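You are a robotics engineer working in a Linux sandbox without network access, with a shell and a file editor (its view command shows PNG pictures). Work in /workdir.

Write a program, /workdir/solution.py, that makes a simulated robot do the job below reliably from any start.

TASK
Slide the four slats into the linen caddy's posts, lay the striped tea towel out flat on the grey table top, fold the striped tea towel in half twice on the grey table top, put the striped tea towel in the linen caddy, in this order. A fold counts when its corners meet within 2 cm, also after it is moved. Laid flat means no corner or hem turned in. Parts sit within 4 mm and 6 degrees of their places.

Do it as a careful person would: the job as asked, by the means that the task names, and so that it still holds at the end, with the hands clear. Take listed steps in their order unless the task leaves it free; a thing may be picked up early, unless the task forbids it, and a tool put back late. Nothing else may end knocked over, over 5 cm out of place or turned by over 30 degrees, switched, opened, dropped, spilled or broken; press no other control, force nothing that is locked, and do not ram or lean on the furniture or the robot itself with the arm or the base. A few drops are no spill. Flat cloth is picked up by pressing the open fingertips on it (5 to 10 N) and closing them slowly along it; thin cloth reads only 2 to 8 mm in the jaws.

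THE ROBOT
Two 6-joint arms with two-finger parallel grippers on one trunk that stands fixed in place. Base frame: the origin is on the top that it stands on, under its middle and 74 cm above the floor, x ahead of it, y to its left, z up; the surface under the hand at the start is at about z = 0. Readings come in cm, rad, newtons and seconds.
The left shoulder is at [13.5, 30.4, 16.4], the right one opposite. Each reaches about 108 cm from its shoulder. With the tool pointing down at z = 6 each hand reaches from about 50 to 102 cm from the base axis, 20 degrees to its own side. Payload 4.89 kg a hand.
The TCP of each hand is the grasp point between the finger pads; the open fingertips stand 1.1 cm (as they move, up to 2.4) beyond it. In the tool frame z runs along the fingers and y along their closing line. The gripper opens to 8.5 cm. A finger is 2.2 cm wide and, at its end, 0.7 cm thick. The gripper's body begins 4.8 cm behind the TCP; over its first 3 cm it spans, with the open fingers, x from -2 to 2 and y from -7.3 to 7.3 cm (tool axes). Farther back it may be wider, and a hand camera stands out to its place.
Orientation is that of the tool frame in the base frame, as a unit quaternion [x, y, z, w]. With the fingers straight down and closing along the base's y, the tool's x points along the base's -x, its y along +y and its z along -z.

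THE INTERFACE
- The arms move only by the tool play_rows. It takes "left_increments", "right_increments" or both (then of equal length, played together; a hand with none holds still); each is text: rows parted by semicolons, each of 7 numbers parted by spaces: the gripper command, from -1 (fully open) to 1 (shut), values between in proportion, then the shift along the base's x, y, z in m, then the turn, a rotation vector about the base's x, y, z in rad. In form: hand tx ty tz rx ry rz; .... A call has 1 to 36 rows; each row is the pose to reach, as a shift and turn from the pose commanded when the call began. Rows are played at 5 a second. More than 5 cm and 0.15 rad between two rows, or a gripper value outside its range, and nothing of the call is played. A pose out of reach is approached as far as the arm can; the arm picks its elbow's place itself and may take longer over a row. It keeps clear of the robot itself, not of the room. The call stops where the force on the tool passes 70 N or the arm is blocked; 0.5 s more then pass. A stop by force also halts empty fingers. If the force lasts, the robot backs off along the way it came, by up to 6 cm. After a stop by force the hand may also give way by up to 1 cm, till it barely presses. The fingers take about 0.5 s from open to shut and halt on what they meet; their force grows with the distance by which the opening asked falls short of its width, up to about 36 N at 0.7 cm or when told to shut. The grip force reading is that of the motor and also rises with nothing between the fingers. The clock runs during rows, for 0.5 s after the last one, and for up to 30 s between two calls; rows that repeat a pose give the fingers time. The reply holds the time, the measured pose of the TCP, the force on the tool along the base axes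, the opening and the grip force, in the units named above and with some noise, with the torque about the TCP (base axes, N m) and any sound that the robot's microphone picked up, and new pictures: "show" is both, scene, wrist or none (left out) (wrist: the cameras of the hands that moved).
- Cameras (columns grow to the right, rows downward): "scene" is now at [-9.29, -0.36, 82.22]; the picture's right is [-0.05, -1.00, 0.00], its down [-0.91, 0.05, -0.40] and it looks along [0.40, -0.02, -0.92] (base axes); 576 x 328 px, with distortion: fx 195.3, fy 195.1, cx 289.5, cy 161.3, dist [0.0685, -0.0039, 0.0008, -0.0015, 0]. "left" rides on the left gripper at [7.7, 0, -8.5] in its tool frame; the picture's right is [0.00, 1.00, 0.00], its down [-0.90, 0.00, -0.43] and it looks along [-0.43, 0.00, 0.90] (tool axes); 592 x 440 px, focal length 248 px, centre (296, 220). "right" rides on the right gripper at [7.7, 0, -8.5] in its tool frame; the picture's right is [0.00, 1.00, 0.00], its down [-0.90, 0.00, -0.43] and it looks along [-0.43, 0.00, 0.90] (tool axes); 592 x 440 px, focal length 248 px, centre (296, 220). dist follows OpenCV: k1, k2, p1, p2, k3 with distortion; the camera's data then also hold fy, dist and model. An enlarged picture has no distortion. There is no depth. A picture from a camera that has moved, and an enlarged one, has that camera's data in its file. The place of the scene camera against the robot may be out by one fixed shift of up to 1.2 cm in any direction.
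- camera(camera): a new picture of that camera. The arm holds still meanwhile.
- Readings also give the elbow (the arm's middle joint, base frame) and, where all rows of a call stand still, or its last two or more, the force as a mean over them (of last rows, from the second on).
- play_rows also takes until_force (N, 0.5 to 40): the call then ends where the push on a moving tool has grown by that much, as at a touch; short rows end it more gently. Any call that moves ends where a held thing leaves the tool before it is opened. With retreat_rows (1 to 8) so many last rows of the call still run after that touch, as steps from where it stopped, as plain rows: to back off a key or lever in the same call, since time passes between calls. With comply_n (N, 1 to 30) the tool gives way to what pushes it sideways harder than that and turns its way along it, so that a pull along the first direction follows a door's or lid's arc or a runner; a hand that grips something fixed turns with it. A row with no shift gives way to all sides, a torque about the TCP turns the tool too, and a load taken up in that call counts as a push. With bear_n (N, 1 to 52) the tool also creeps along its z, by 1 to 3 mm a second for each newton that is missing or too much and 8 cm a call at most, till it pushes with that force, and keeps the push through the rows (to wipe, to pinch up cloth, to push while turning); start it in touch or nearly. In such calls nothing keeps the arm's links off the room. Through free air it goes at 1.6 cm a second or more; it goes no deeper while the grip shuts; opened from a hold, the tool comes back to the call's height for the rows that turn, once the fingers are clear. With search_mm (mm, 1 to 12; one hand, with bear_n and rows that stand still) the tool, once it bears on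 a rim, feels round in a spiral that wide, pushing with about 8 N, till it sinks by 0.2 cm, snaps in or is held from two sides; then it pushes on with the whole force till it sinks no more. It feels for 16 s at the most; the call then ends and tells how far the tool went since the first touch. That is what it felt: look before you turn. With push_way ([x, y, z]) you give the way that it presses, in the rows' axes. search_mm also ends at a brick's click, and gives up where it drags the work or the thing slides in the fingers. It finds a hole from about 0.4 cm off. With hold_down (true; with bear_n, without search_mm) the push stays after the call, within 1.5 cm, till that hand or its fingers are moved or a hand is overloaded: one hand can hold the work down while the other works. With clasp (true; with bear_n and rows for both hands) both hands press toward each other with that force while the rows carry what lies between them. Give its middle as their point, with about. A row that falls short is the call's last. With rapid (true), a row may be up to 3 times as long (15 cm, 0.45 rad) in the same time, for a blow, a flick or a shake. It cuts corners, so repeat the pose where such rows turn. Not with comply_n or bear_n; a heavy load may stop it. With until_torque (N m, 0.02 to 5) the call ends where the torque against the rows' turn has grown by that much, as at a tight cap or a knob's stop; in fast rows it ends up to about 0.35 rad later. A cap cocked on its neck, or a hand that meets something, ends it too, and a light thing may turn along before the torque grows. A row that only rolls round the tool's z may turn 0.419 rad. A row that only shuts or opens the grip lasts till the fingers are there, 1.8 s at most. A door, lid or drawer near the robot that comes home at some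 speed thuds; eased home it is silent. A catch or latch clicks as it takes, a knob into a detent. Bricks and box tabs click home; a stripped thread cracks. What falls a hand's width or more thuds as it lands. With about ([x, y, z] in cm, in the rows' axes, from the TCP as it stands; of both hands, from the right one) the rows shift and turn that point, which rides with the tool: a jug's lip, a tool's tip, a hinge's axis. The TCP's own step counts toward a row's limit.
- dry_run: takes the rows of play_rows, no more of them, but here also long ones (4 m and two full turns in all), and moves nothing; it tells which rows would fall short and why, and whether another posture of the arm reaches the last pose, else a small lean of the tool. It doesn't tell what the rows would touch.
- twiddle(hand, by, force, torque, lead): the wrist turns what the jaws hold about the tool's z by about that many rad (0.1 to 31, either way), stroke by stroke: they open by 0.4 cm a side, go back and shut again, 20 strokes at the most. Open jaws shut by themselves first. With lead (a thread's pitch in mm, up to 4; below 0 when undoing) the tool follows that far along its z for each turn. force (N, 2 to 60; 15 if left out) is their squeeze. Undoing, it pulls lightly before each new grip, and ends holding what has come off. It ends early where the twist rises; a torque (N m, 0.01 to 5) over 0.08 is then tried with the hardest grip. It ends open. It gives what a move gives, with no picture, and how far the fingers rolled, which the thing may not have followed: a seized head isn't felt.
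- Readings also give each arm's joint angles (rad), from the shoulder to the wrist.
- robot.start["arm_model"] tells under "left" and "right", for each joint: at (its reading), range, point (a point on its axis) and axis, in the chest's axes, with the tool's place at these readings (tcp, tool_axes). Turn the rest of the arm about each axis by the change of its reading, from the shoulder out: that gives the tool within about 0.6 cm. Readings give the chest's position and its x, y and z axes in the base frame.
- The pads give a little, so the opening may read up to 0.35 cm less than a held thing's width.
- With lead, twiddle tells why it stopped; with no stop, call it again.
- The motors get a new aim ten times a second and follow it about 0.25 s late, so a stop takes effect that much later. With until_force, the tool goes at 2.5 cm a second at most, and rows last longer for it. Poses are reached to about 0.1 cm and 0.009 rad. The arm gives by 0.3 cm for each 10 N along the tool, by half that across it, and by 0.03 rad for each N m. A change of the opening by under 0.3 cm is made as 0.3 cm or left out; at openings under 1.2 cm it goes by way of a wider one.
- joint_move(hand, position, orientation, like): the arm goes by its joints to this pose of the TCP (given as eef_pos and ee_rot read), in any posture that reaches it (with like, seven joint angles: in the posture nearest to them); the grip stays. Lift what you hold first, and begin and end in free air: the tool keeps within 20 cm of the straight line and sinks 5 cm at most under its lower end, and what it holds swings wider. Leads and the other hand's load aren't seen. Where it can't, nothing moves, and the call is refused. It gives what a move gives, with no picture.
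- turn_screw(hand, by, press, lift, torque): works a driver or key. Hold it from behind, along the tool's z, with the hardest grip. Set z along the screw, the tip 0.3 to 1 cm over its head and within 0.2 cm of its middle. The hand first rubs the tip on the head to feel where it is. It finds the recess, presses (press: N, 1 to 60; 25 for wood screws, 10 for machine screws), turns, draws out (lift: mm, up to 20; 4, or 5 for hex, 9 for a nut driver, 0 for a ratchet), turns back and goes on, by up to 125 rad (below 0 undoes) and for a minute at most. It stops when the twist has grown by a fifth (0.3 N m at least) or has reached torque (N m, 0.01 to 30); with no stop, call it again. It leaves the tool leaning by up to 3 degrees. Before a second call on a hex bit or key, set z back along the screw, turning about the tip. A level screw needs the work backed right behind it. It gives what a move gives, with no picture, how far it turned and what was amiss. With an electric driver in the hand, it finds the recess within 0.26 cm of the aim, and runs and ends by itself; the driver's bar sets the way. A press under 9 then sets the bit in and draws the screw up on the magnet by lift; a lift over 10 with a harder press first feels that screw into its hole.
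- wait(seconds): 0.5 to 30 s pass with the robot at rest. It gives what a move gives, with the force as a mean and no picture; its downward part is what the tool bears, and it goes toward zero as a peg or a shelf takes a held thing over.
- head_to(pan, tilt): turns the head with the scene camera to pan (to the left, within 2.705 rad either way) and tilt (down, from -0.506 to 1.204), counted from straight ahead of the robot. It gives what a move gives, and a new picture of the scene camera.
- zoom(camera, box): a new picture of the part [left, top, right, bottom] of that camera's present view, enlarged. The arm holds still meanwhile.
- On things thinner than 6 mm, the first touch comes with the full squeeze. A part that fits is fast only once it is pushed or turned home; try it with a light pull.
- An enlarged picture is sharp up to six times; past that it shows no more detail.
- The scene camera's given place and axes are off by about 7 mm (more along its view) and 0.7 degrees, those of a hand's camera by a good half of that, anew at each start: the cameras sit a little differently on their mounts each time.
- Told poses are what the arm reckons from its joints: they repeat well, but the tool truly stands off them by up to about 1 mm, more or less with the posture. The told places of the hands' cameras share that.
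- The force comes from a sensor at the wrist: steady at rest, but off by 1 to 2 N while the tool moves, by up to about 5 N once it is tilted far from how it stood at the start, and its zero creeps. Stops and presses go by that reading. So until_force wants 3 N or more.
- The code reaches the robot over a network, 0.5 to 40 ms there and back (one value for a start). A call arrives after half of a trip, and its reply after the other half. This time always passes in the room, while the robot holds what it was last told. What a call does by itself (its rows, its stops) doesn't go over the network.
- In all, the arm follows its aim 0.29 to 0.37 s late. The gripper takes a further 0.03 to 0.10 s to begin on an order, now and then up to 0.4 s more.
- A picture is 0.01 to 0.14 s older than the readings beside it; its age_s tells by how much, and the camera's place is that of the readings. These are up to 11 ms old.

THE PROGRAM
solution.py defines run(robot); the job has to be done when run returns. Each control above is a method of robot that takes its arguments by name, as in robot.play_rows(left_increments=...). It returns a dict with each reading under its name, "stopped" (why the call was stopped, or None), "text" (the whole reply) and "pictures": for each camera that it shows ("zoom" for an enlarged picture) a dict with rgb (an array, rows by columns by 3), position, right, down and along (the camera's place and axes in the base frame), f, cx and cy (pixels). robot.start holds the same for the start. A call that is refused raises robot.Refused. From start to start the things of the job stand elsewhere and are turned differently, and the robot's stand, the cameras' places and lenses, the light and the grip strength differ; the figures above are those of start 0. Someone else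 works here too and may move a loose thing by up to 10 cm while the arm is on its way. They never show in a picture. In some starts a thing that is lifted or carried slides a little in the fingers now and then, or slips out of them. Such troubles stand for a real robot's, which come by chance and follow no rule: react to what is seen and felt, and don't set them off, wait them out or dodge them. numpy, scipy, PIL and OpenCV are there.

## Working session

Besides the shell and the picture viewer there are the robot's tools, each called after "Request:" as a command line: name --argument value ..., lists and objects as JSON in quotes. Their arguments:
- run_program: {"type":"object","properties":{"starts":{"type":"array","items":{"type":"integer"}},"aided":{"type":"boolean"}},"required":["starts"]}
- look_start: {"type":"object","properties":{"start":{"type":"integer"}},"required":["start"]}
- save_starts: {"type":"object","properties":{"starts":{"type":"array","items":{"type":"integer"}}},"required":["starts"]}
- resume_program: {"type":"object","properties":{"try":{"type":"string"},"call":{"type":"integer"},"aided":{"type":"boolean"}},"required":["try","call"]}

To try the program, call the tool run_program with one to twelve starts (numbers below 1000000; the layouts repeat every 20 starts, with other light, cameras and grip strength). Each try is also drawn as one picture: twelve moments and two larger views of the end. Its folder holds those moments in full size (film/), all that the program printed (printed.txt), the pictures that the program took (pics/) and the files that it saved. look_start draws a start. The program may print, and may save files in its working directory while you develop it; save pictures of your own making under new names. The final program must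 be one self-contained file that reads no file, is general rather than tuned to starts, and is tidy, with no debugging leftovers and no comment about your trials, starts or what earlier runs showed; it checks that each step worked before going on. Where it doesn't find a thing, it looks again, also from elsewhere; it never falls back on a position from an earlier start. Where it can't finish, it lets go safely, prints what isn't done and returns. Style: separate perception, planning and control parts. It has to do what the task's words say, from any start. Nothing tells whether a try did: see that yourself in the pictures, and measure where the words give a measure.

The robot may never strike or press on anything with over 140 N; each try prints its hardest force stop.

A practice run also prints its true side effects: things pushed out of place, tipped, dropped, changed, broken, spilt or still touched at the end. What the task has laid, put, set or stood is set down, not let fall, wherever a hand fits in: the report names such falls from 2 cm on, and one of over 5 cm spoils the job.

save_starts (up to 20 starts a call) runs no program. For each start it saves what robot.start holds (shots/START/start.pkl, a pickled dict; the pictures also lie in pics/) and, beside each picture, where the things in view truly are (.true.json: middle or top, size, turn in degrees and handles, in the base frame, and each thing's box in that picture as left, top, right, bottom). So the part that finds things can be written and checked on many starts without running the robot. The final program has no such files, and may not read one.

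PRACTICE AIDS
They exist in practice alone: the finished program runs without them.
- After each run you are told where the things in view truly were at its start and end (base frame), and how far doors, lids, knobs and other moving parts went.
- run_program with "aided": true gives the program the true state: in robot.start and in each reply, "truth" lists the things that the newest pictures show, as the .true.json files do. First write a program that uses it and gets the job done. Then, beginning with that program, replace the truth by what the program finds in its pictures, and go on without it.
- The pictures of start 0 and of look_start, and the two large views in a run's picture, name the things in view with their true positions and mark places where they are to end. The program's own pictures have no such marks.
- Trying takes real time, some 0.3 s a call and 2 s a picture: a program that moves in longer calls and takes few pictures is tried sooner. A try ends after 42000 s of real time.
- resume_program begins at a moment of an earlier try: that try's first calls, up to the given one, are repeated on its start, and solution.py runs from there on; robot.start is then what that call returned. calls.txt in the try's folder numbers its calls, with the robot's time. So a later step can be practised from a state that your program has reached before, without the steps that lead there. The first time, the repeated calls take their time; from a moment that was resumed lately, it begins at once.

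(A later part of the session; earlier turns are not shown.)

View /workdir/v/a.png

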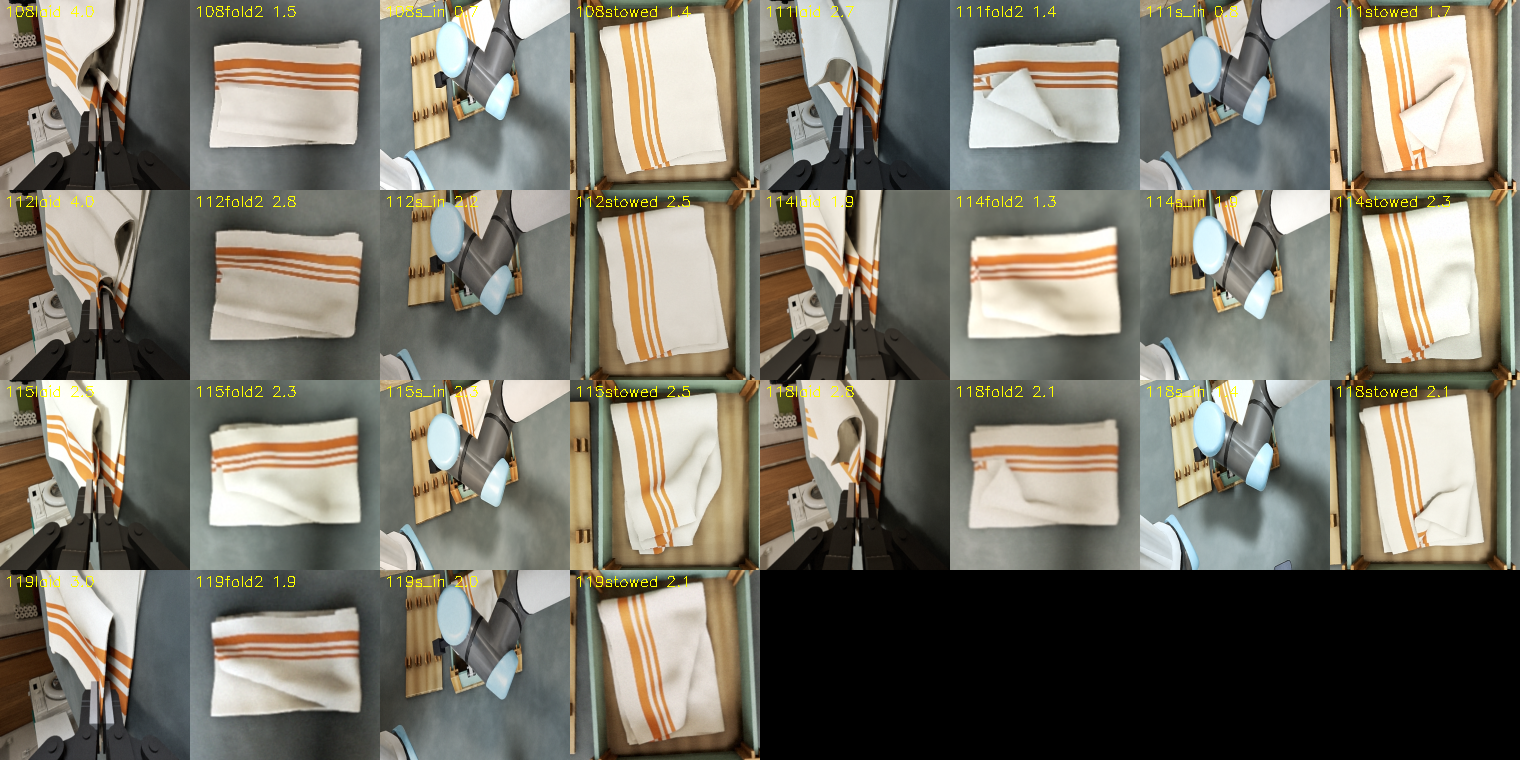

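```bash
cd /workdir; wc -l src/*; cat build.sh; cat src/00_head.py src/74_towel.py
```

```text
   55 src/00_head.py
  107 src/10_geometry.py
   63 src/20_view.py
  306 src/30_rigid.py
  218 src/40_cloth.py
   92 src/50_poses.py
   81 src/52_slat_plans.py
  223 src/54_towel_plans.py
  131 src/60_control.py
  146 src/70_survey.py
  185 src/72_slats.py
  311 src/74_towel.py
 1918 total
#!/bin/bash
# usage: build.sh [experiment]   (no argument: the final program)
cd /workdir
if [ -z "$1" ]; then cat src/*.py > solution.py; else cat src/*.py dev/harness.py dev/common.py dev/$1.py > solution.py; fi
python3 -m py_compile solution.py && wc -l solution.py
"""Build the linen caddy, then spread, fold and stow the tea towel.

Lengths are in cm and angles in rad, in the robot's base frame, unless a name says otherwise.
The file has five parts: geometry, perception, planning, control and the job itself.
"""
import itertools
from collections import Counter
from contextlib import suppress
from dataclasses import astuple, dataclass, replace

import cv2
import numpy as np
from scipy import ndimage
from scipy.optimize import least_squares
from scipy.spatial.transform import Rotation

LEFT, RIGHT = "left", "right"
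HANDS = (LEFT, RIGHT)
OTHER = {LEFT: RIGHT, RIGHT: LEFT}
UP = np.array([0.0, 0.0, 1.0])

# The arms.
SIDE = {LEFT: 1.0, RIGHT: -1.0}
ARM_BASE = {LEFT: np.array([6.0, 42.0]), RIGHT: np.array([6.0, -42.0])}
ARM_LENGTH = 80.0
WRIST_OFFSET = 13.5
WRIST_RANGE = 2.9
LEAST_REACH = 28.0

# The gripper and its camera, in the tool frame.
FINGERS_DOWN = Rotation.from_quat([0.0, 1.0, 0.0, 0.0])
FULL_OPENING = 8.5
TOOL_LENGTH = 21.0
FINGERTIP = 2.45
FINGER_HALF_WIDTH = 1.1
CAMERA_PLACE = np.array([7.7, 0.0, -8.5])
CAMERA_AXES = np.array([[0.0, 1.0, 0.0], [-0.9028, 0.0, -0.43], [-0.43, 0.0, 0.9028]])
CLEAR_SIGHT = np.array([-0.15, 0.0, 0.9887])

# The caddy (x along its long side) and its slats.
CADDY_HALF = np.array([14.75, 11.75])
CADDY_FLOOR = 0.8
POST_TOP = 6.4
POST_PLACE = np.array([13.97, 10.97])
POST_HALF = 0.78
SLOT_HALF = 0.37
SLOT_DEPTH = 1.0
LONG_SLAT, SHORT_SLAT = 25.9, 19.9
SLAT_HEIGHT = 5.0
SLAT_THICKNESS = 0.6
SLAT_TOP = CADDY_FLOOR + SLAT_HEIGHT
EDGE_RADIUS = 0.03

# The towel; its stripes run along the long hems.
TOWEL_LONG, TOWEL_SHORT = 46.0, 30.8


# ======================================================================================
# The job: the towel
# ======================================================================================

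TUNE = dict(aside=4.7, sway=1.0, stow_aside=4.2, over=1.5)


def peek(tag=''):
    pass


class ClothHands:
    """The ways in which the hands take hold of cloth, move it and let it go."""

    def __init__(self, arms):
        self.arms = arms

    def holds(self, hand):
        return self.arms.widths[hand] == 0.0 and 0.06 < self.arms.opening(hand) < 2.0

    def check(self, hands):
        if not all(map(self.holds, hands)):
            raise Setback("the towel is not in the fingers")

    def touch(self, hand):
        free = self.arms.force(hand)[2]
        for _ in range(3):
            self.arms.push(hand, -3.0 * UP, 4.0)
            if self.arms.force(hand)[2] > free + 0.9:
                return

    def gather(self, anchors, widths, press):
        """Press the open fingertips on the cloth through these openings; the finger on each hand's anchor side stays put."""
        arms = self.arms
        for hand in anchors:
            self.touch(hand)
        rises = [tip_reach(width) - tip_reach(widths[0]) - press + 0.02 * (k % 2) for k, width in enumerate(widths)]
        paths = {hand: [arms.aims[hand].shifted(rise * UP + (widths[0] - width) / 2 * anchor)
                        for rise, width in zip(rises, widths)] for hand, anchor in anchors.items()}
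        arms.follow(paths, dict.fromkeys(anchors, widths))
        arms.shift(anchors, 2.0 * UP)

    def pinch(self, poses, width=PINCH_OPENING):
        """Take up a ridge of the cloth; tells whether the fingers hold it."""
        self.arms.travel({hand: pose.shifted(1.5 * UP) for hand, pose in poses.items()}, width=width)
        self.gather(dict.fromkeys(poses, 0.0), np.r_[np.arange(width, 2.6, -0.45), 2.1, 1.4, 0.0], 0.2)
        return all(map(self.holds, poses))

    def brush(self, strokes, width):
        """Take each hand to the start of its stroke and along it."""
        starts, ends = (dict(zip(strokes, poses)) for poses in zip(*strokes.values()))
        self.arms.travel(starts, height=10.0, width=width)
        self.arms.move(ends, step=1.2)

    def uncurl(self, strokes):
        """Bend corners that the jaws have left turned up the other way, and spread them again."""
        self.brush(strokes, PINCH_OPENING)
        widths = np.linspace(PINCH_OPENING, TUNE['low'], 5)
        inward = {hand: unit(start.place - end.place) * TUNE['keep'] for hand, (start, end) in strokes.items()}
        self.gather(inward, np.r_[widths, widths[-2::-1]], 0.12)

    def carry(self, *stances, step=2.5):
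        self.arms.lead(*stances, step=step)
        self.check(stances[0].poses())

    def pull(self):
        """The force with which the towel draws the two hands together."""
        return (self.arms.force(RIGHT)[1] - self.arms.force(LEFT)[1]) / 2

    def tighten(self, step):
        """Draw the hands apart until the cloth between them is taut; returns their span."""
        self.arms.rest()
        slack, rail = self.pull(), Rail.of(self.arms.aims)
        while rail.span < 51.0 and self.pull() < slack + 1.3:
            rail = replace(rail, span=rail.span + step)
            self.carry(rail)
        return rail.span

    def shake(self, hands):
        swings = 4.8 * np.sin(np.arange(1, 13) * np.pi / 2)
        self.arms.follow({hand: [self.arms.aims[hand].shifted([swing, 0.0, 0.0]) for swing in swings] for hand in hands})
        self.arms.rest(1.5)
        self.check(hands)

    def stroke_off(self, width, length, height):
        """Open both hands, and stroke the cloth that was in them flat toward the robot."""
        self.arms.grip(HANDS, width)
        low = replace(Rail.of(self.arms.aims), z=height + tip_reach(width) - FINGERTIP)
        self.arms.lead(low, replace(low, x=low.x - length), replace(low, x=low.x - length, z=4.0), step=1.5)

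    def slide(self, start, goal):
        """Draw the cloth over the table under the right hand's open fingertips."""
        arms = self.arms
        arms.travel({RIGHT: start.shifted(1.5 * UP)}, width=SLIDING_OPENING)
        self.touch(RIGHT)
        goal = goal.shifted((arms.aims[RIGHT].place[2] - goal.place[2]) * UP)
        stopped = arms.follow(straight_paths(arms.aims, {RIGHT: goal}, 2.0), bear_n=4.0)
        arms.aims[RIGHT] = arms.pose(RIGHT)
        if stopped:
            raise Setback(stopped)

    def scoop(self, x, edge):
        """Take what stands out over the table's right edge by its faces, lifting it from below."""
        arms, holds = self.arms, scoop_holds(x, edge)
        arms.travel(Hold(x, edge - 8.0, 11.0, 0.75).poses(), width=SCOOP_OPENINGS[0])
        try:
            arms.lead(replace(holds[0], y=edge - 4.0), holds[0], step=3.5)
            peek('scoop')
            arms.follow({RIGHT: [hold.poses()[RIGHT] for hold in holds]}, {RIGHT: SCOOP_OPENINGS})
            arms.grip([RIGHT], 0.0)
            self.check([RIGHT])
        except Setback:
            arms.grip([RIGHT], SCOOP_OPENINGS[0])
            arms.lead(replace(holds[-1], y=edge - 6.0), Hold(x, edge - 8.0, 11.0, 0.75))
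            raise
        peek('gripped')
        return holds[-1]

    def smooth(self, corner, inward, yaw, height):
        """Stroke the right hand's closed fingertips out toward a corner, and press it down."""
        start, end = (tip_pose(corner + inside * inward, height, yaw) for inside in (5.0, 1.0))
        self.arms.travel({RIGHT: start}, width=0.5)
        self.arms.move({RIGHT: end}, step=1.5)
        self.touch(RIGHT)
        self.arms.move({RIGHT: raised(self.arms.aims[RIGHT], CLEAR_HEIGHT)})


class TowelFolder:
    """Spreads the towel, folds it twice and lays it in the caddy."""

    def __init__(self, arms, cameras, watch):
        self.arms, self.cameras, self.watch = arms, cameras, watch
        self.hands = ClothHands(arms)
        self.room = None

    def overview(self, hand, y):
        """A picture of the free part of the table; the other hand stays put if it holds the towel."""
        idle = {other: OUT_OF_THE_WAY[other] for other in HANDS if not self.hands.holds(other)}
        self.arms.travel(idle | {hand: viewpoint([43.0, y, 0.0], 0.0, 0.15, 54.0)}, width=FULL_OPENING)
        self.arms.rest()
        return self.cameras.look(hand, block((47.0, self.watch.caddy.pose.place[1] - 46.0), (28.0, 42.0), 0.0))

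    def look(self, hand=RIGHT):
        view = self.overview(hand, self.watch.caddy.pose.place[1] - (41.0 if hand == RIGHT else 21.0))
        self.room = self.room or find_room(view, self.watch.caddy)
        towel = self.room and Towel.on_table(view, self.room)
        if towel is None:
            raise Setback("the towel is not to be seen")
        return towel

    def look_into_caddy(self):
        return Towel.in_caddy(self.watch.measure(), self.watch.caddy)

    def spread(self):
        for _ in range(12):
            try:
                towel = self.smooth_corners(self.look())
                if towel.lies_flat():
                    return towel
                ends = hem_ends(towel, self.room)
                if ends:
                    self.take_hem(ends)
                else:
                    self.take_up(towel)
                self.lay_out()
            except Setback as setback:
                print(f"Spreading the towel again: {setback}")
                self.let_go()
        raise Setback("the towel doesn't lie flat")

    def smooth_corners(self, towel):
        """Brush out what is turned in on an open towel, and take the curl out of its corners."""
        if towel.lies_open() and not towel.lies_flat():
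            for pair in DIAGONALS:
                self.hands.brush({hand: brush_stroke(hand, towel.squared(k), self.room) for hand, k in pair.items()}, 1.5)
            towel = self.look()
        if towel.lies_flat():
            for pair in DIAGONALS:
                strokes = {hand: uncurl_stroke(hand, towel.squared(k)) for hand, k in pair.items()}
                strokes = {hand: stroke for hand, stroke in strokes.items() if is_free(hand, stroke[1], PINCH_OPENING, self.room)}
                if strokes:
                    self.hands.uncurl(strokes)
            towel = self.look()
        return towel

    def take_hem(self, ends):
        self.hands.pinch({hand: corner_pinch(hand, ends[hand]) for hand in HANDS})
        for hand in HANDS:
            if not self.hands.holds(hand):
                self.take_corner(hand, ends[hand])

    def take_corner(self, hand, corner):
        if not (self.hands.pinch({hand: corner_pinch(hand, corner)})
                or self.hands.pinch({hand: corner_pinch(hand, corner, 1.2)}, CREASE_OPENING)):
            raise Setback("the fingers don't get hold of the towel")

    def take_up(self, towel):
        """Draw the towel out by one corner, so that the other hand finds a second one."""
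        choice = first_hold(towel, self.room)
        if choice is None:
            raise Setback("the towel is out of reach")
        holder = choice[0]
        self.arms.travel(OUT_OF_THE_WAY)
        self.take_corner(*choice)
        self.trail(holder)
        corner = second_hold(self.look(OTHER[holder]), self.room, OTHER[holder], self.arms.aims[holder].place)
        if corner is None:
            raise Setback("no second corner is within reach")
        self.take_corner(OTHER[holder], corner)

    def trail(self, hand):
        """Let the towel hang from one hand and draw it out along the table."""
        arms, room = self.arms, self.room
        start, end = np.array([44.0, room.left - 6.0]), np.array([44.0, max(room.right + 4.0, room.left - 60.0)])
        while not within_reach(hand, at_height(end, 2 * CLEAR_HEIGHT)):
            end[1] += 1.0
        while reach_to_spare(hand, at_height(start, 58.0)) < 0.0 and start[0] > 25.0:
            start[0] -= 1.0
        arms.travel({OTHER[hand]: FAR_ASIDE[OTHER[hand]]})
        arms.move({hand: raised(arms.aims[hand], 22.0)}, {hand: tip_pose(start, 55.0, np.pi / 2)})
        self.hands.shake([hand])
        arms.move({hand: tip_pose(end, 0.6, np.pi / 2)}, step=3.5)

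    def lay_out(self):
        """Stretch the towel between the hands and draw it over the far edge onto the table."""
        arms, hands = self.arms, self.hands
        aloft = replace(hanging_rail(self.room, Rail.of(arms.aims).span - 1.0, 36.0), x=48.0, lean=0.0)
        arms.move({hand: raised(arms.aims[hand], 18.0) for hand in HANDS}, aloft.poses(), step=3.5)
        span = hands.tighten(0.8)
        hands.carry(replace(aloft, span=span - 0.8))
        hands.shake(HANDS)
        beyond = hanging_rail(self.room, span - 0.4, 31.0)
        hands.carry(beyond, step=3.0)
        arms.rest()
        hands.carry(replace(beyond, x=beyond.x - 2.0, z=18.0), spreading_rail(self.room, beyond.span))
        hands.stroke_off(PINCH_OPENING, 4.5, 0.4)

    def fold_lengthwise(self, towel):
        """Lift the towel by its middle line and draw it over the far edge onto the table."""
        arms, hands, room = self.arms, self.hands, self.room
        crease = crease_rail(towel)
        hands.pinch(crease.poses(), CREASE_OPENING)
        hands.check(HANDS)
        hands.carry(replace(crease, z=18.0, span=crease.span - 0.4))
        beyond = hanging_rail(room, hands.tighten(0.4), 18.0)
        hands.carry(beyond)
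        arms.rest()
        hands.carry(replace(beyond, x=beyond.x - 2.0, z=6.0), replace(beyond, x=room.far - 10.0, z=2.0),
                    replace(beyond, x=room.far - 25.0, z=0.6, lean=0.0), step=2.0)
        hands.stroke_off(3.0, 5.0, 0.85)
        return self.look()

    def fold_across(self, strip):
        """Slide the strip's right end over the table's edge, take it there and turn it over onto the left end."""
        arms, hands, edge = self.arms, self.hands, self.room.right
        overhang = 2.0 + np.clip(strip.size()[FAR] - TOWEL_LONG, 0.4, 1.4)
        hands.slide(*edge_slide(strip, FAR_RIGHT, 5.3, (self.room.far - 11.0, edge - overhang)))
        corners = self.look().oblong()
        hold = hands.scoop(corners[FAR_RIGHT][0] - TUNE['aside'], edge)
        depth = hold.y - (edge - overhang)
        laid = Hold(corners[FAR_LEFT][0] - TUNE['aside'] + 0.3, corners[FAR_LEFT][1] - depth - 0.1, 1.6, -1.05)
        hands.carry(*turnover_holds(hold, laid), step=2.2)
        peek('laid')
        arms.lead(replace(laid, z=laid.z + 0.6), width=1.4)
        arms.lead(replace(laid, y=laid.y + depth + 2.0, z=laid.z + 0.6), step=1.0)
        arms.lead(replace(laid, y=laid.y + depth + 3.0, z=10.0, tilt=-0.5), step=4.0)
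        peek('free')
        hands.smooth(corners[FAR_LEFT], unit([-1.0, -1.0]), -np.pi / 4, 1.2)
        return self.look()

    def stow(self, pack):
        """Turn the folded towel round, take its open end and draw it over the caddy's far wall onto the floor."""
        arms, hands, edge = self.arms, self.hands, self.room.right
        corner = (self.room.far - 26.0, edge - 2.8)
        hands.slide(*edge_slide(pack, FAR_LEFT, 7.0, corner))
        self.watch.measure()
        arms.travel(OUT_OF_THE_WAY)
        hold = hands.scoop(corner[0] + TUNE['stow_aside'], edge)
        hands.carry(Hold(hold.x, edge + 5.0, 10.0, 0.6), Hold(hold.x, edge + 14.0, 29.0))
        peek('hanging')
        caddy, across = self.watch.caddy, TOWEL_SHORT / 4 - TUNE['stow_aside']
        hands.carry(caddy_hold(caddy, 16.0, -across / 2, 29.0, 0.4), step=3.0)
        hands.carry(caddy_hold(caddy, 15.0, -across / 2, 16.0, 0.4), caddy_hold(caddy, 3.0, across / 2 + TUNE['over'], 8.0, 0.5), step=2.0)
        peek('wall')
        hands.carry(caddy_hold(caddy, -4.0, across + TUNE['over'], 5.2, 0.5), caddy_hold(caddy, -8.0, across, 3.4, 0.4), step=1.8)
        peek('in')
        arms.grip([RIGHT], 1.8)
        arms.lead(caddy_hold(caddy, -10.0, across, 6.0, 0.4), caddy_hold(caddy, -10.0, across, 11.0), step=1.5)
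        peek('free')
        spot = caddy_hold(caddy, -10.0, TOWEL_SHORT / 4, 0.0)
        hands.smooth(np.array([spot.x, spot.y]), direction(spot.yaw + np.pi / 4), spot.yaw, CADDY_FLOOR + 1.2)
        return self.look_into_caddy()

    def take_out(self, towel):
        """Lift the towel out of the caddy and draw it out along the table."""
        self.arms.travel(OUT_OF_THE_WAY)
        self.hands.pinch({RIGHT: floor_pinch(towel, self.watch.caddy)}, CREASE_OPENING)
        self.hands.check([RIGHT])
        self.trail(RIGHT)
        self.let_go()

    def let_go(self):
        """After a setback: lay down what is still held, and open both hands."""
        arms, holds = self.arms, self.hands.holds
        for hand in sorted(HANDS, key=holds):
            if holds(hand) and not holds(OTHER[hand]) and arms.aims[hand].place[2] > FINGERTIP + 3.0:
                self.trail(hand)
            arms.grip([hand], PINCH_OPENING)
            arms.travel({hand: OUT_OF_THE_WAY[hand]})
```

```bash
cd /workdir; cat src/54_towel_plans.py
```

```text
# ======================================================================================
# Planning: the towel
# ======================================================================================

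DIAGONALS = ({LEFT: NEAR_LEFT, RIGHT: FAR_RIGHT}, {LEFT: FAR_LEFT, RIGHT: NEAR_RIGHT})
PINCH_OPENING = 3.6
PINCH_DEPTH = 1.2
PINCH_ASIDE = 2.2
PINCH_RADIUS = 31.0
CREASE_OPENING = 4.6
CREASE_ASIDE = 2.2
HANDS_APART = 17.0
CADDY_BERTH = 4.0
SLIDING_OPENING = 7.5
SCOOP_TILT = 1.3
SCOOP_OPENINGS = (6.0, 4.8, 3.6, 2.4)


def tips_at(point, turn):
    """The pose, turned so from fingers down, that has the closed fingertips at this point."""
    return Pose(np.array(point, float), turn * FINGERS_DOWN).nudged([0.0, 0.0, -FINGERTIP, 0.0, 0.0, 0.0])


def tip_pose(place, height, yaw):
    """Fingers down, with their tips so high over this place."""
    return tips_at(at_height(place, height), spin(yaw))


@dataclass(frozen=True)
class Rail:
    """A stance of both hands: side by side round a point at their tips' height, with their cameras outside.

    The lean tells how far the fingers point ahead instead of down.
    """
    x: float
    y: float
    z: float
    span: float
    turn: float = 0.0
    lean: float = 0.0

    @staticmethod
    def of(poses):
        left, right = (poses[hand].outward(FINGERTIP * UP) for hand in HANDS)
        lean = np.arcsin(poses[LEFT].turn.apply(UP)[0])
        return Rail(*(left + right) / 2, distance(left, right), wrap(heading(left - right) - np.pi / 2), lean)

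    def poses(self):
        half = at_height(self.span / 2 * left_of(direction(self.turn)))
        return {hand: tips_at((self.x, self.y, self.z) + SIDE[hand] * half,
                              Rotation.from_euler("YZ", [-self.lean, self.turn - SIDE[hand] * np.pi / 2]))
                for hand in HANDS}


@dataclass(frozen=True)
class Hold:
    """A stance of the right hand: the place of its tips, and how far the fingers point left instead of down."""
    x: float
    y: float
    z: float
    tilt: float = 0.0
    yaw: float = 0.0
    bank: float = 0.0

    @staticmethod
    def of(poses):
        yaw, bank, tilt = (poses[RIGHT].turn * FINGERS_DOWN.inv()).as_euler("ZYX")
        return Hold(*poses[RIGHT].outward(FINGERTIP * UP), tilt, yaw, bank)

    def poses(self):
        return {RIGHT: tips_at((self.x, self.y, self.z), Rotation.from_euler("ZYX", [self.yaw, self.bank, self.tilt]))}


def stance_paths(stances, step):
    """Paths from stance to stance, going at most so many cm in a row."""
    def between(first, last, parts):
        return [type(first)(*(1 - part) * np.array(astuple(first)) + part * np.array(astuple(last))).poses()
                for part in parts]

    stages = []
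    for first, last in zip(stances, stances[1:]):
        rough = between(first, last, np.linspace(0.0, 1.0, 7))
        stride = max(max(distance(a[hand].place, b[hand].place), 32 * (a[hand].turn * b[hand].turn.inv()).magnitude())
                     for a, b in zip(rough, rough[1:]) for hand in a)
        stages += between(first, last, eased(6 * stride / step))
    return {hand: [stage[hand] for stage in stages] for hand in stages[0]}


def corner_pinch(hand, corner, deeper=0.0):
    """A true corner is taken by its hem; any other is squeezed from both sides."""
    if corner.is_true:
        across = corner.handedness * left_of(corner.hem)
        place, yaw = corner.place + PINCH_ASIDE * corner.hem + PINCH_DEPTH * across, heading(corner.hem)
    else:
        place, yaw = corner.place + 2.0 * corner.inward, heading(corner.inward)
    twist = wrist_angle(hand, place, yaw)
    yaw += np.clip(twist, 0.1 - WRIST_RANGE, WRIST_RANGE - 0.1) - twist
    return tip_pose(place + deeper * corner.inward, 0.0, yaw)


def is_free(hand, pose, width, room):
    """Whether the fingers can be set down on the table in this pose."""
    fingers = pose.outward(finger_skin(width))
    return (distance(pose.place[:2], ARM_BASE[hand]) > PINCH_RADIUS - 1.0 and within_reach(hand, pose.place + 8.0 * UP)
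            and pose.place[0] < room.far - 0.5 and pose.place[1] > room.right + 0.5
            and min(wall.gap(fingers) for wall in [room.caddy, *slots(room.caddy)]) > 0.2)


def can_pinch(hand, corner, room):
    return is_free(hand, corner_pinch(hand, corner), CREASE_OPENING, room)


def brush_stroke(hand, corner, room):
    """From well inside a corner out over its tip, with the fingertips just clear of one layer."""
    end = np.minimum(corner.place - 3.5 * corner.inward, [np.inf, room.left - 2.2])
    while not within_reach(hand, at_height(end, 8.0)):
        end += 0.5 * corner.inward
    return [tip_pose(place, 0.45, -SIDE[hand] * np.pi / 2) for place in (corner.place + 8.0 * corner.inward, end)]


def uncurl_stroke(hand, corner):
    """Out along a corner's diagonal, until the leading finger is over its tip."""
    yaw = easier_yaw(hand, corner.place, heading(left_of(corner.inward)))
    return [tip_pose(corner.place + (PINCH_OPENING / 2 + inside) * corner.inward, 0.7, yaw) for inside in (3.2, 1.2)]


def leads_to(corner, place):
    """Whether this is a true corner whose hem may well end at that place."""
    way = place[:2] - corner.place
    return corner.is_true and corner.hem @ unit(way) > 0.8 and -8.0 < np.linalg.norm(way) - TOWEL_LONG < 1.5


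def hem_ends(towel, room):
    """The two ends of a hem, one for each hand. By its far hem the towel is turned over, which bares tucked corners."""
    pairs = [{LEFT: left, RIGHT: right} for left, right in itertools.permutations(towel.corners, 2)
             if left.place[1] > right.place[1] and (leads_to(left, right.place) or leads_to(right, left.place))
             and towel.hem_shows(left.place, right.place)
             and can_pinch(LEFT, left, room) and can_pinch(RIGHT, right, room)]
    clear = [pair for pair in pairs if pair[LEFT].is_true and pair[RIGHT].is_true and not towel.lies_open()]
    return max(clear or pairs, key=lambda pair: pair[LEFT].place[0], default=None)


def first_hold(towel, room):
    """The hand and the corner by which a crumpled towel is taken up."""
    choices = [(hand, corner) for hand in HANDS for corner in towel.corners if can_pinch(hand, corner, room)]
    return max(choices, key=lambda choice: (choice[0] == RIGHT, choice[1].score + choice[1].freedom), default=None)


def second_hold(towel, room, hand, held):
    """The corner for the free hand: the other end of the held hem, or else the farthest one."""
    choices = [corner for corner in towel.corners
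               if SIDE[hand] * (corner.place[1] - held[1]) > HANDS_APART and can_pinch(hand, corner, room)]
    return max(choices, default=None,
               key=lambda corner: (leads_to(corner, held), distance(corner.place, held[:2]) + 8.0 * corner.is_true))


def hanging_rail(room, span, height):
    """Where the towel hangs free beyond the table's far edge; the hands lean out as far as that needs."""
    rail = Rail(room.far + 3.0, room.left - CADDY_BERTH - max(span + 2 * PINCH_ASIDE, TOWEL_LONG) / 2, height, span)
    while rail.lean < 0.55:
        wrist = rail.poses()[LEFT].outward(-TOOL_LENGTH * UP)
        if reach_to_spare(LEFT, wrist - TOOL_LENGTH * UP) > 0.5:
            break
        rail = replace(rail, lean=rail.lean + 0.05)
    return rail


def spreading_rail(room, span):
    """Where the held hem is laid, so that the towel lies on the table and the right hand can pinch it again."""
    rail = replace(hanging_rail(room, span, 0.5), x=room.far - TOWEL_SHORT - 0.5, lean=0.0)
    if span > TOWEL_LONG:
        rail = replace(rail, x=min(rail.x + 4.0, 37.0))
    while (distance(rail.poses()[RIGHT].place[:2], ARM_BASE[RIGHT]) < PINCH_RADIUS + 2.0
           and rail.y - span / 2 > room.right + 5.0 and rail.y + span / 2 > -23.0):
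        rail = replace(rail, y=rail.y - 0.5)
    return rail


def crease_rail(towel):
    """The pinches on the line that halves the flat towel lengthwise."""
    corners = towel.oblong()
    left, right = towel.halfway(*corners[[NEAR_LEFT, FAR_LEFT]]), towel.halfway(*corners[[NEAR_RIGHT, FAR_RIGHT]])
    turn = heading(left - right) - np.pi / 2
    return Rail(*(left + right) / 2, 0.0, distance(left, right) - 2 * CREASE_ASIDE, turn)


def edge_slide(towel, corner, inside, goal):
    """The poses between which two fingertips, so far inside one end, slide the towel until that end points
    to the right and has this corner at the goal."""
    corners = towel.oblong()
    ends = [corners[[NEAR_RIGHT, FAR_RIGHT]].mean(axis=0), corners[[NEAR_LEFT, FAR_LEFT]].mean(axis=0)]
    along = unit(ends[1] - ends[0])
    side = 1.0 if corner == FAR_RIGHT else -1.0
    start = tip_pose(ends[int(side < 0)] + side * inside * along, 0.0, heading(along))
    turned = tip_pose(start.place, 0.0, side * np.pi / 2)
    return start, turned.shifted(at_height(goal) - turned.outward(start.inward(at_height(corners[corner]))))


def scoop_holds(x, edge):
    """The stances in which the closing lower fingertip rises close beside the table's right edge."""
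    return [Hold(x, edge - 0.35 + 0.7 * part, 0.3 - 0.55 * part, SCOOP_TILT)
            for part in np.linspace(1.0, 0.0, len(SCOOP_OPENINGS))]


def turnover_holds(hold, laid):
    """The arch over which the strip's end is turned; its last sideways move keeps the free corner trailing."""
    arch = TUNE['arch']
    return [Hold(hold.x + part * (laid.x - hold.x), hold.y + part * (laid.y - hold.y), *rest) for part, *rest in arch] + [laid]


def caddy_hold(caddy, along, across, height, tilt=0.0):
    """A stance over the caddy in which the fingers lean toward its far wall."""
    yaw = wrap(caddy.pose.yaw, np.pi)
    return Hold(*caddy.pose.place + spin(yaw).apply([along, across, height]), tilt, yaw - np.pi / 2)


def floor_pinch(towel, caddy):
    """A pinch on a towel in the caddy, as far from its outline as the walls allow."""
    place = TOWEL_MAP.places(ndimage.maximum_position(ndimage.distance_transform_edt(towel.cells)))
    place = caddy.pose.outward(np.clip(caddy.pose.inward(at_height(place)), -7.5, 7.5))
    return tip_pose(place, CADDY_FLOOR + 1.0, wrap(caddy.pose.yaw, np.pi) + np.pi / 2)
```

```bash
cd /workdir; cat src/40_cloth.py
```

```text
# ======================================================================================
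# Perception: the table and the towel
# ======================================================================================

TOWEL_MAP = Grid((16.0, -84.0), (82.0, 45.0), 0.15)
OUTLINE_STEP = 0.25
CLOTH_TOP = 0.25
NEAR_LEFT, FAR_LEFT, FAR_RIGHT, NEAR_RIGHT = range(4)
LEFT_SIDE, FAR, RIGHT_SIDE, NEAR = range(4)
QUARTERS = np.array([[-1, 1], [1, 1], [1, -1], [-1, -1]])


@dataclass(frozen=True)
class Room:
    """The free part of the table: its far edge, its right edge and the caddy on its left."""
    far: float
    right: float
    caddy: Body

    @property
    def left(self):
        return float(self.caddy.corners()[:, 1].min())


def find_room(view, caddy):
    """The table's grey ends ahead of the camera and to its right; the floor beyond is warmer."""
    rgb, seen = view.from_above(TOWEL_MAP, 0.0)
    tone = tones_against_table(rgb, seen)
    grey = seen & (tone[..., WARMTH] < 0.11) & (tone[..., LIGHTNESS] > -1.0)
    row, column = TOWEL_MAP.cells(view.camera.place).astype(int)
    band = int(18.0 / TOWEL_MAP.cell)
    rows = np.flatnonzero(ndimage.median_filter(grey[:, column - band:column + band].mean(axis=1), 15) > 0.5)
    columns = np.flatnonzero(ndimage.median_filter(grey[row - band:row + band].mean(axis=0), 15) > 0.5)
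    return Room(*TOWEL_MAP.places([rows[-1] + 0.5, columns[0] - 0.5]), caddy) if len(rows) and len(columns) else None


def disc(radius):
    size = 2 * int(round(radius / TOWEL_MAP.cell)) + 1
    return cv2.getStructuringElement(cv2.MORPH_ELLIPSE, (size, size))


def grown(mask, radius):
    change = cv2.dilate if radius > 0 else cv2.erode
    return change(mask.astype(np.uint8), disc(abs(radius))).astype(bool)


def parts_touching(mask, seeds):
    labels = ndimage.label(mask)[0]
    return mask & np.isin(labels, labels[seeds])


def hidden_by(points, view, z):
    """The cells at this height that lie behind the hull of these points."""
    eye = view.camera.place
    shadow = eye + (points - eye) * (eye[2] - z) / (eye[2] - points[:, 2:])
    cells = cv2.convexHull(np.round(TOWEL_MAP.cells(shadow)[:, ::-1]).astype(np.int32))
    return cv2.fillConvexPoly(np.zeros(TOWEL_MAP.shape, np.uint8), cells, 1).astype(bool)


def towel_cells(rgb, clear):
    """The cells of the towel and of its stripes. Shadows and sheen are soft, the towel's edge is sharp."""
    tone = tones_against_table(rgb, clear)
    stripes = clear & (tone[..., WARMTH] > 0.45) & (tone[..., LIGHTNESS] > -0.9)
    if stripes.sum() * TOWEL_MAP.cell ** 2 < 1.0:
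        return None
    red = np.log(cv2.GaussianBlur(rgb[..., 0], (0, 0), 0.8) + 12.0)
    white = np.percentile(red[grown(stripes, 1.0) & clear], 80)
    grey = np.median(np.r_[red[clear & (red < white - 0.25)], white - 0.25])
    slope = np.hypot(*np.gradient(red)) / TOWEL_MAP.cell
    plain = grown(clear & (slope < 0.2) & (red < (grey + white) / 2), -0.45) & ~grown(stripes, 2.0)
    warm = clear & (tone[..., WARMTH] > 0.13) & grown(stripes, 3.2) & ~grown(stripes, 0.45) | stripes
    markers = np.zeros(TOWEL_MAP.shape, np.int32)
    markers[parts_touching(plain, grown(~clear, 1.0))] = 1
    markers[warm | (clear & (red > white - 0.15 * (white - grey)))] = 2
    levels = np.where(clear, np.clip(120 * (red - white) + 230, 30, 255), 0).astype(np.uint8)
    basin = clear & (cv2.watershed(np.dstack([levels] * 3), markers) != 1)
    nearest = ndimage.distance_transform_edt(grown(basin | ~clear, 0.45), return_distances=False, return_indices=True)
    cells = grown(grown(basin & (red > red[tuple(nearest)] + 0.15) | warm, 0.3), -0.3)
    return ndimage.binary_fill_holes(cells), stripes


@dataclass(frozen=True)
class Corner:
    """A point of the outline, with the ways from it along the hem and along the short edge.

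    The score tells how well the stripes and the angle there suit a true corner of the towel, the
    freedom how much bare table lies beside its two edges.
    """
    place: np.ndarray
    hem: np.ndarray
    edge: np.ndarray
    score: float
    freedom: float

    @property
    def is_true(self):
        return self.score > 0.7

    @property
    def inward(self):
        return unit(self.hem + self.edge)

    @property
    def handedness(self):
        """1 if the towel lies to the left of the hem, else -1."""
        return float(np.sign(left_of(self.hem) @ self.edge))


class Towel:
    """The towel as it lies: its cells on the map, its outline and the corners of that."""

    def __init__(self, cells, stripes):
        self.cells, self.stripes = cells, stripes
        self.area = cells.sum() * TOWEL_MAP.cell ** 2
        contour = max(cv2.findContours(cells.astype(np.uint8), cv2.RETR_EXTERNAL, cv2.CHAIN_APPROX_NONE)[0], key=len)
        points = ndimage.gaussian_filter1d(TOWEL_MAP.places(contour[:, 0, ::-1]), 1.0, axis=0, mode="wrap")
        run = np.r_[0.0, np.cumsum(np.linalg.norm(np.diff(points, axis=0), axis=1))]
        self.outline = np.column_stack([np.interp(np.arange(0, run[-1], OUTLINE_STEP), run, part) for part in points.T])
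        angle = wrap(np.radians(cv2.minAreaRect(self.outline.astype(np.float32))[2]), np.pi / 2)
        self.axes = np.array([direction(angle), left_of(direction(angle))])
        self.corners = [self.corner_at(index) for index in self.bends()]

    @staticmethod
    def among(cells, stripes):
        """The patch of these cells that has most of the stripes, if it is large enough."""
        labels, count = ndimage.label(cells)
        patch = cells & (labels == np.argmax(ndimage.sum_labels(cells & grown(stripes, 4.0), labels, range(count + 1))))
        return Towel(patch, stripes) if patch.sum() * TOWEL_MAP.cell ** 2 > 20.0 else None

    @staticmethod
    def on_table(view, room):
        """The towel on the free part of the table, if it is there."""
        rgb, seen = view.from_above(TOWEL_MAP, CLOTH_TOP)
        x, y, _ = np.moveaxis(TOWEL_MAP.points(0.0), -1, 0)
        free = (x < room.far) & (y > room.right) & ~hidden_by(room.caddy.corners(), view, CLOTH_TOP)
        found = towel_cells(rgb, ndimage.binary_erosion(seen & free & (y < room.caddy.pose.place[1]), disc(0.45)))
        return found and Towel.among(*found)

    @staticmethod
    def in_caddy(view, caddy):
        """What shows of the towel against the caddy's wooden floor, if anything does."""
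        rgb, seen = view.from_above(TOWEL_MAP, CADDY_FLOOR + CLOTH_TOP)
        warmth = tones_against_table(rgb, seen)[..., WARMTH]
        inside = caddy.pose.outward(block((0.0, 0.0), POST_PLACE - 0.7, 0.0) + CADDY_FLOOR * UP)
        white = grown(hidden_by(inside, view, CADDY_FLOOR + CLOTH_TOP) & (warmth < 0.3), -0.3)
        cells = ndimage.binary_fill_holes(grown(grown(white, 3.0), -2.7))
        return Towel.among(cells, cells & (warmth > 0.45))

    def bends(self):
        """Where the outline turns sharply outward."""
        span = int(2.0 / OUTLINE_STEP)
        before = unit(self.outline - np.roll(self.outline, span, axis=0))
        after = unit(np.roll(self.outline, -span, axis=0) - self.outline)
        turn = np.arctan2(before[:, 0] * after[:, 1] - before[:, 1] * after[:, 0], (before * after).sum(axis=1))
        turn *= np.sign(turn.sum())
        return np.flatnonzero((turn > 0.55) & (turn == ndimage.maximum_filter1d(turn, 2 * span + 1, mode="wrap")))

    def corner_at(self, index):
        place = self.outline[index]
        steps = np.arange(int(0.5 / OUTLINE_STEP), int(3.5 / OUTLINE_STEP))
        arms = [self.outline.take(index + side * steps, axis=0, mode="wrap") for side in (-1, 1)]
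        ways = [unit(arm[len(arm) // 2:].mean(axis=0) - arm[:len(arm) // 2].mean(axis=0)) for arm in arms]
        crookedness = sum(np.std(arm @ left_of(way)) for arm, way in zip(arms, ways))
        shape = np.clip(1.1 - (ways[0] @ ways[1]) ** 2 - crookedness, 0.0, 1.1)
        beside = [place + run * way - other for way, other in (ways, ways[::-1]) for run in np.arange(0.0, 8.0, 0.25)]
        freedom = 1.0 - TOWEL_MAP.sample(self.cells, beside).mean()
        return max((Corner(place, hem, edge, shape * self.stripe_match(place, hem, edge), freedom)
                    for hem, edge in (ways, ways[::-1])), key=lambda corner: corner.score)

    def stripe_match(self, place, hem, edge):
        """The share of lines across the hem on which a white band is followed by the wide stripe."""
        depths = np.arange(0.4, 4.6, 0.15)
        lines = place + np.arange(0.7, 4.0, 0.5)[:, None, None] * hem + depths[:, None] * edge
        orange = TOWEL_MAP.sample(self.stripes, lines) > 0.5
        first = depths[orange.argmax(axis=1)]
        return float(np.mean((1.3 < first) & (first < 3.2) & (orange.sum(axis=1) >= 5)))

    def hem_shows(self, start, end):
        """Whether a stripe lies open beside most of this line."""
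        across = np.arange(-4.5, 4.5, 0.3)[:, None] * left_of(unit(end - start))
        lines = np.linspace(start, end, 24)[3:-3, None] + across
        return (TOWEL_MAP.sample(self.stripes, lines) > 0.5).any(axis=1).mean() > 0.8

    def halfway(self, start, end):
        """The point halfway along the outline between two of its corners."""
        first, last = (np.argmin(np.linalg.norm(self.outline - corner, axis=1)) for corner in (start, end))
        return self.outline[int(round(first + wrap(last - first, len(self.outline)) / 2)) % len(self.outline)]

    def oblong(self):
        """The outline's outermost points: near left, far left, far right and near right."""
        return np.array([self.outline[np.argmax(self.outline @ way)] + 0.15 * way for way in unit(QUARTERS @ self.axes)])

    def squared(self, index):
        """The oblong's corner as it would lie if its tip weren't turned up."""
        across, along = QUARTERS[index][:, None] * self.axes
        near = self.outline[np.linalg.norm(self.outline - self.oblong()[index], axis=1) < 3.0]
        return Corner((near @ across).max() * across + (near @ along).max() * along, -along, -across, 1.0, 1.0)

    def size(self):
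        """The lengths of the oblong's left, far, right and near side."""
        corners = self.oblong()
        return np.linalg.norm(np.roll(corners, -1, axis=0) - corners, axis=1)

    def unevenness(self):
        """How far the outline strays from the oblong's sides."""
        corners = self.oblong().astype(np.float32)
        return max(abs(cv2.pointPolygonTest(corners, tuple(point), True)) for point in self.outline)

    def lies_open(self):
        return self.area > 0.85 * TOWEL_LONG * TOWEL_SHORT and self.size()[[NEAR, FAR]].min() > TOWEL_LONG - 8.0

    def lies_flat(self):
        true_corners = [corner.place for corner in self.corners if corner.is_true]
        return (all(any(distance(place, corner) < 1.0 for place in true_corners) for corner in self.oblong())
                and np.abs(self.size() - [TOWEL_SHORT, TOWEL_LONG] * 2).max() < 1.3
                and self.area > 0.96 * TOWEL_LONG * TOWEL_SHORT and self.unevenness() < 1.9)
```

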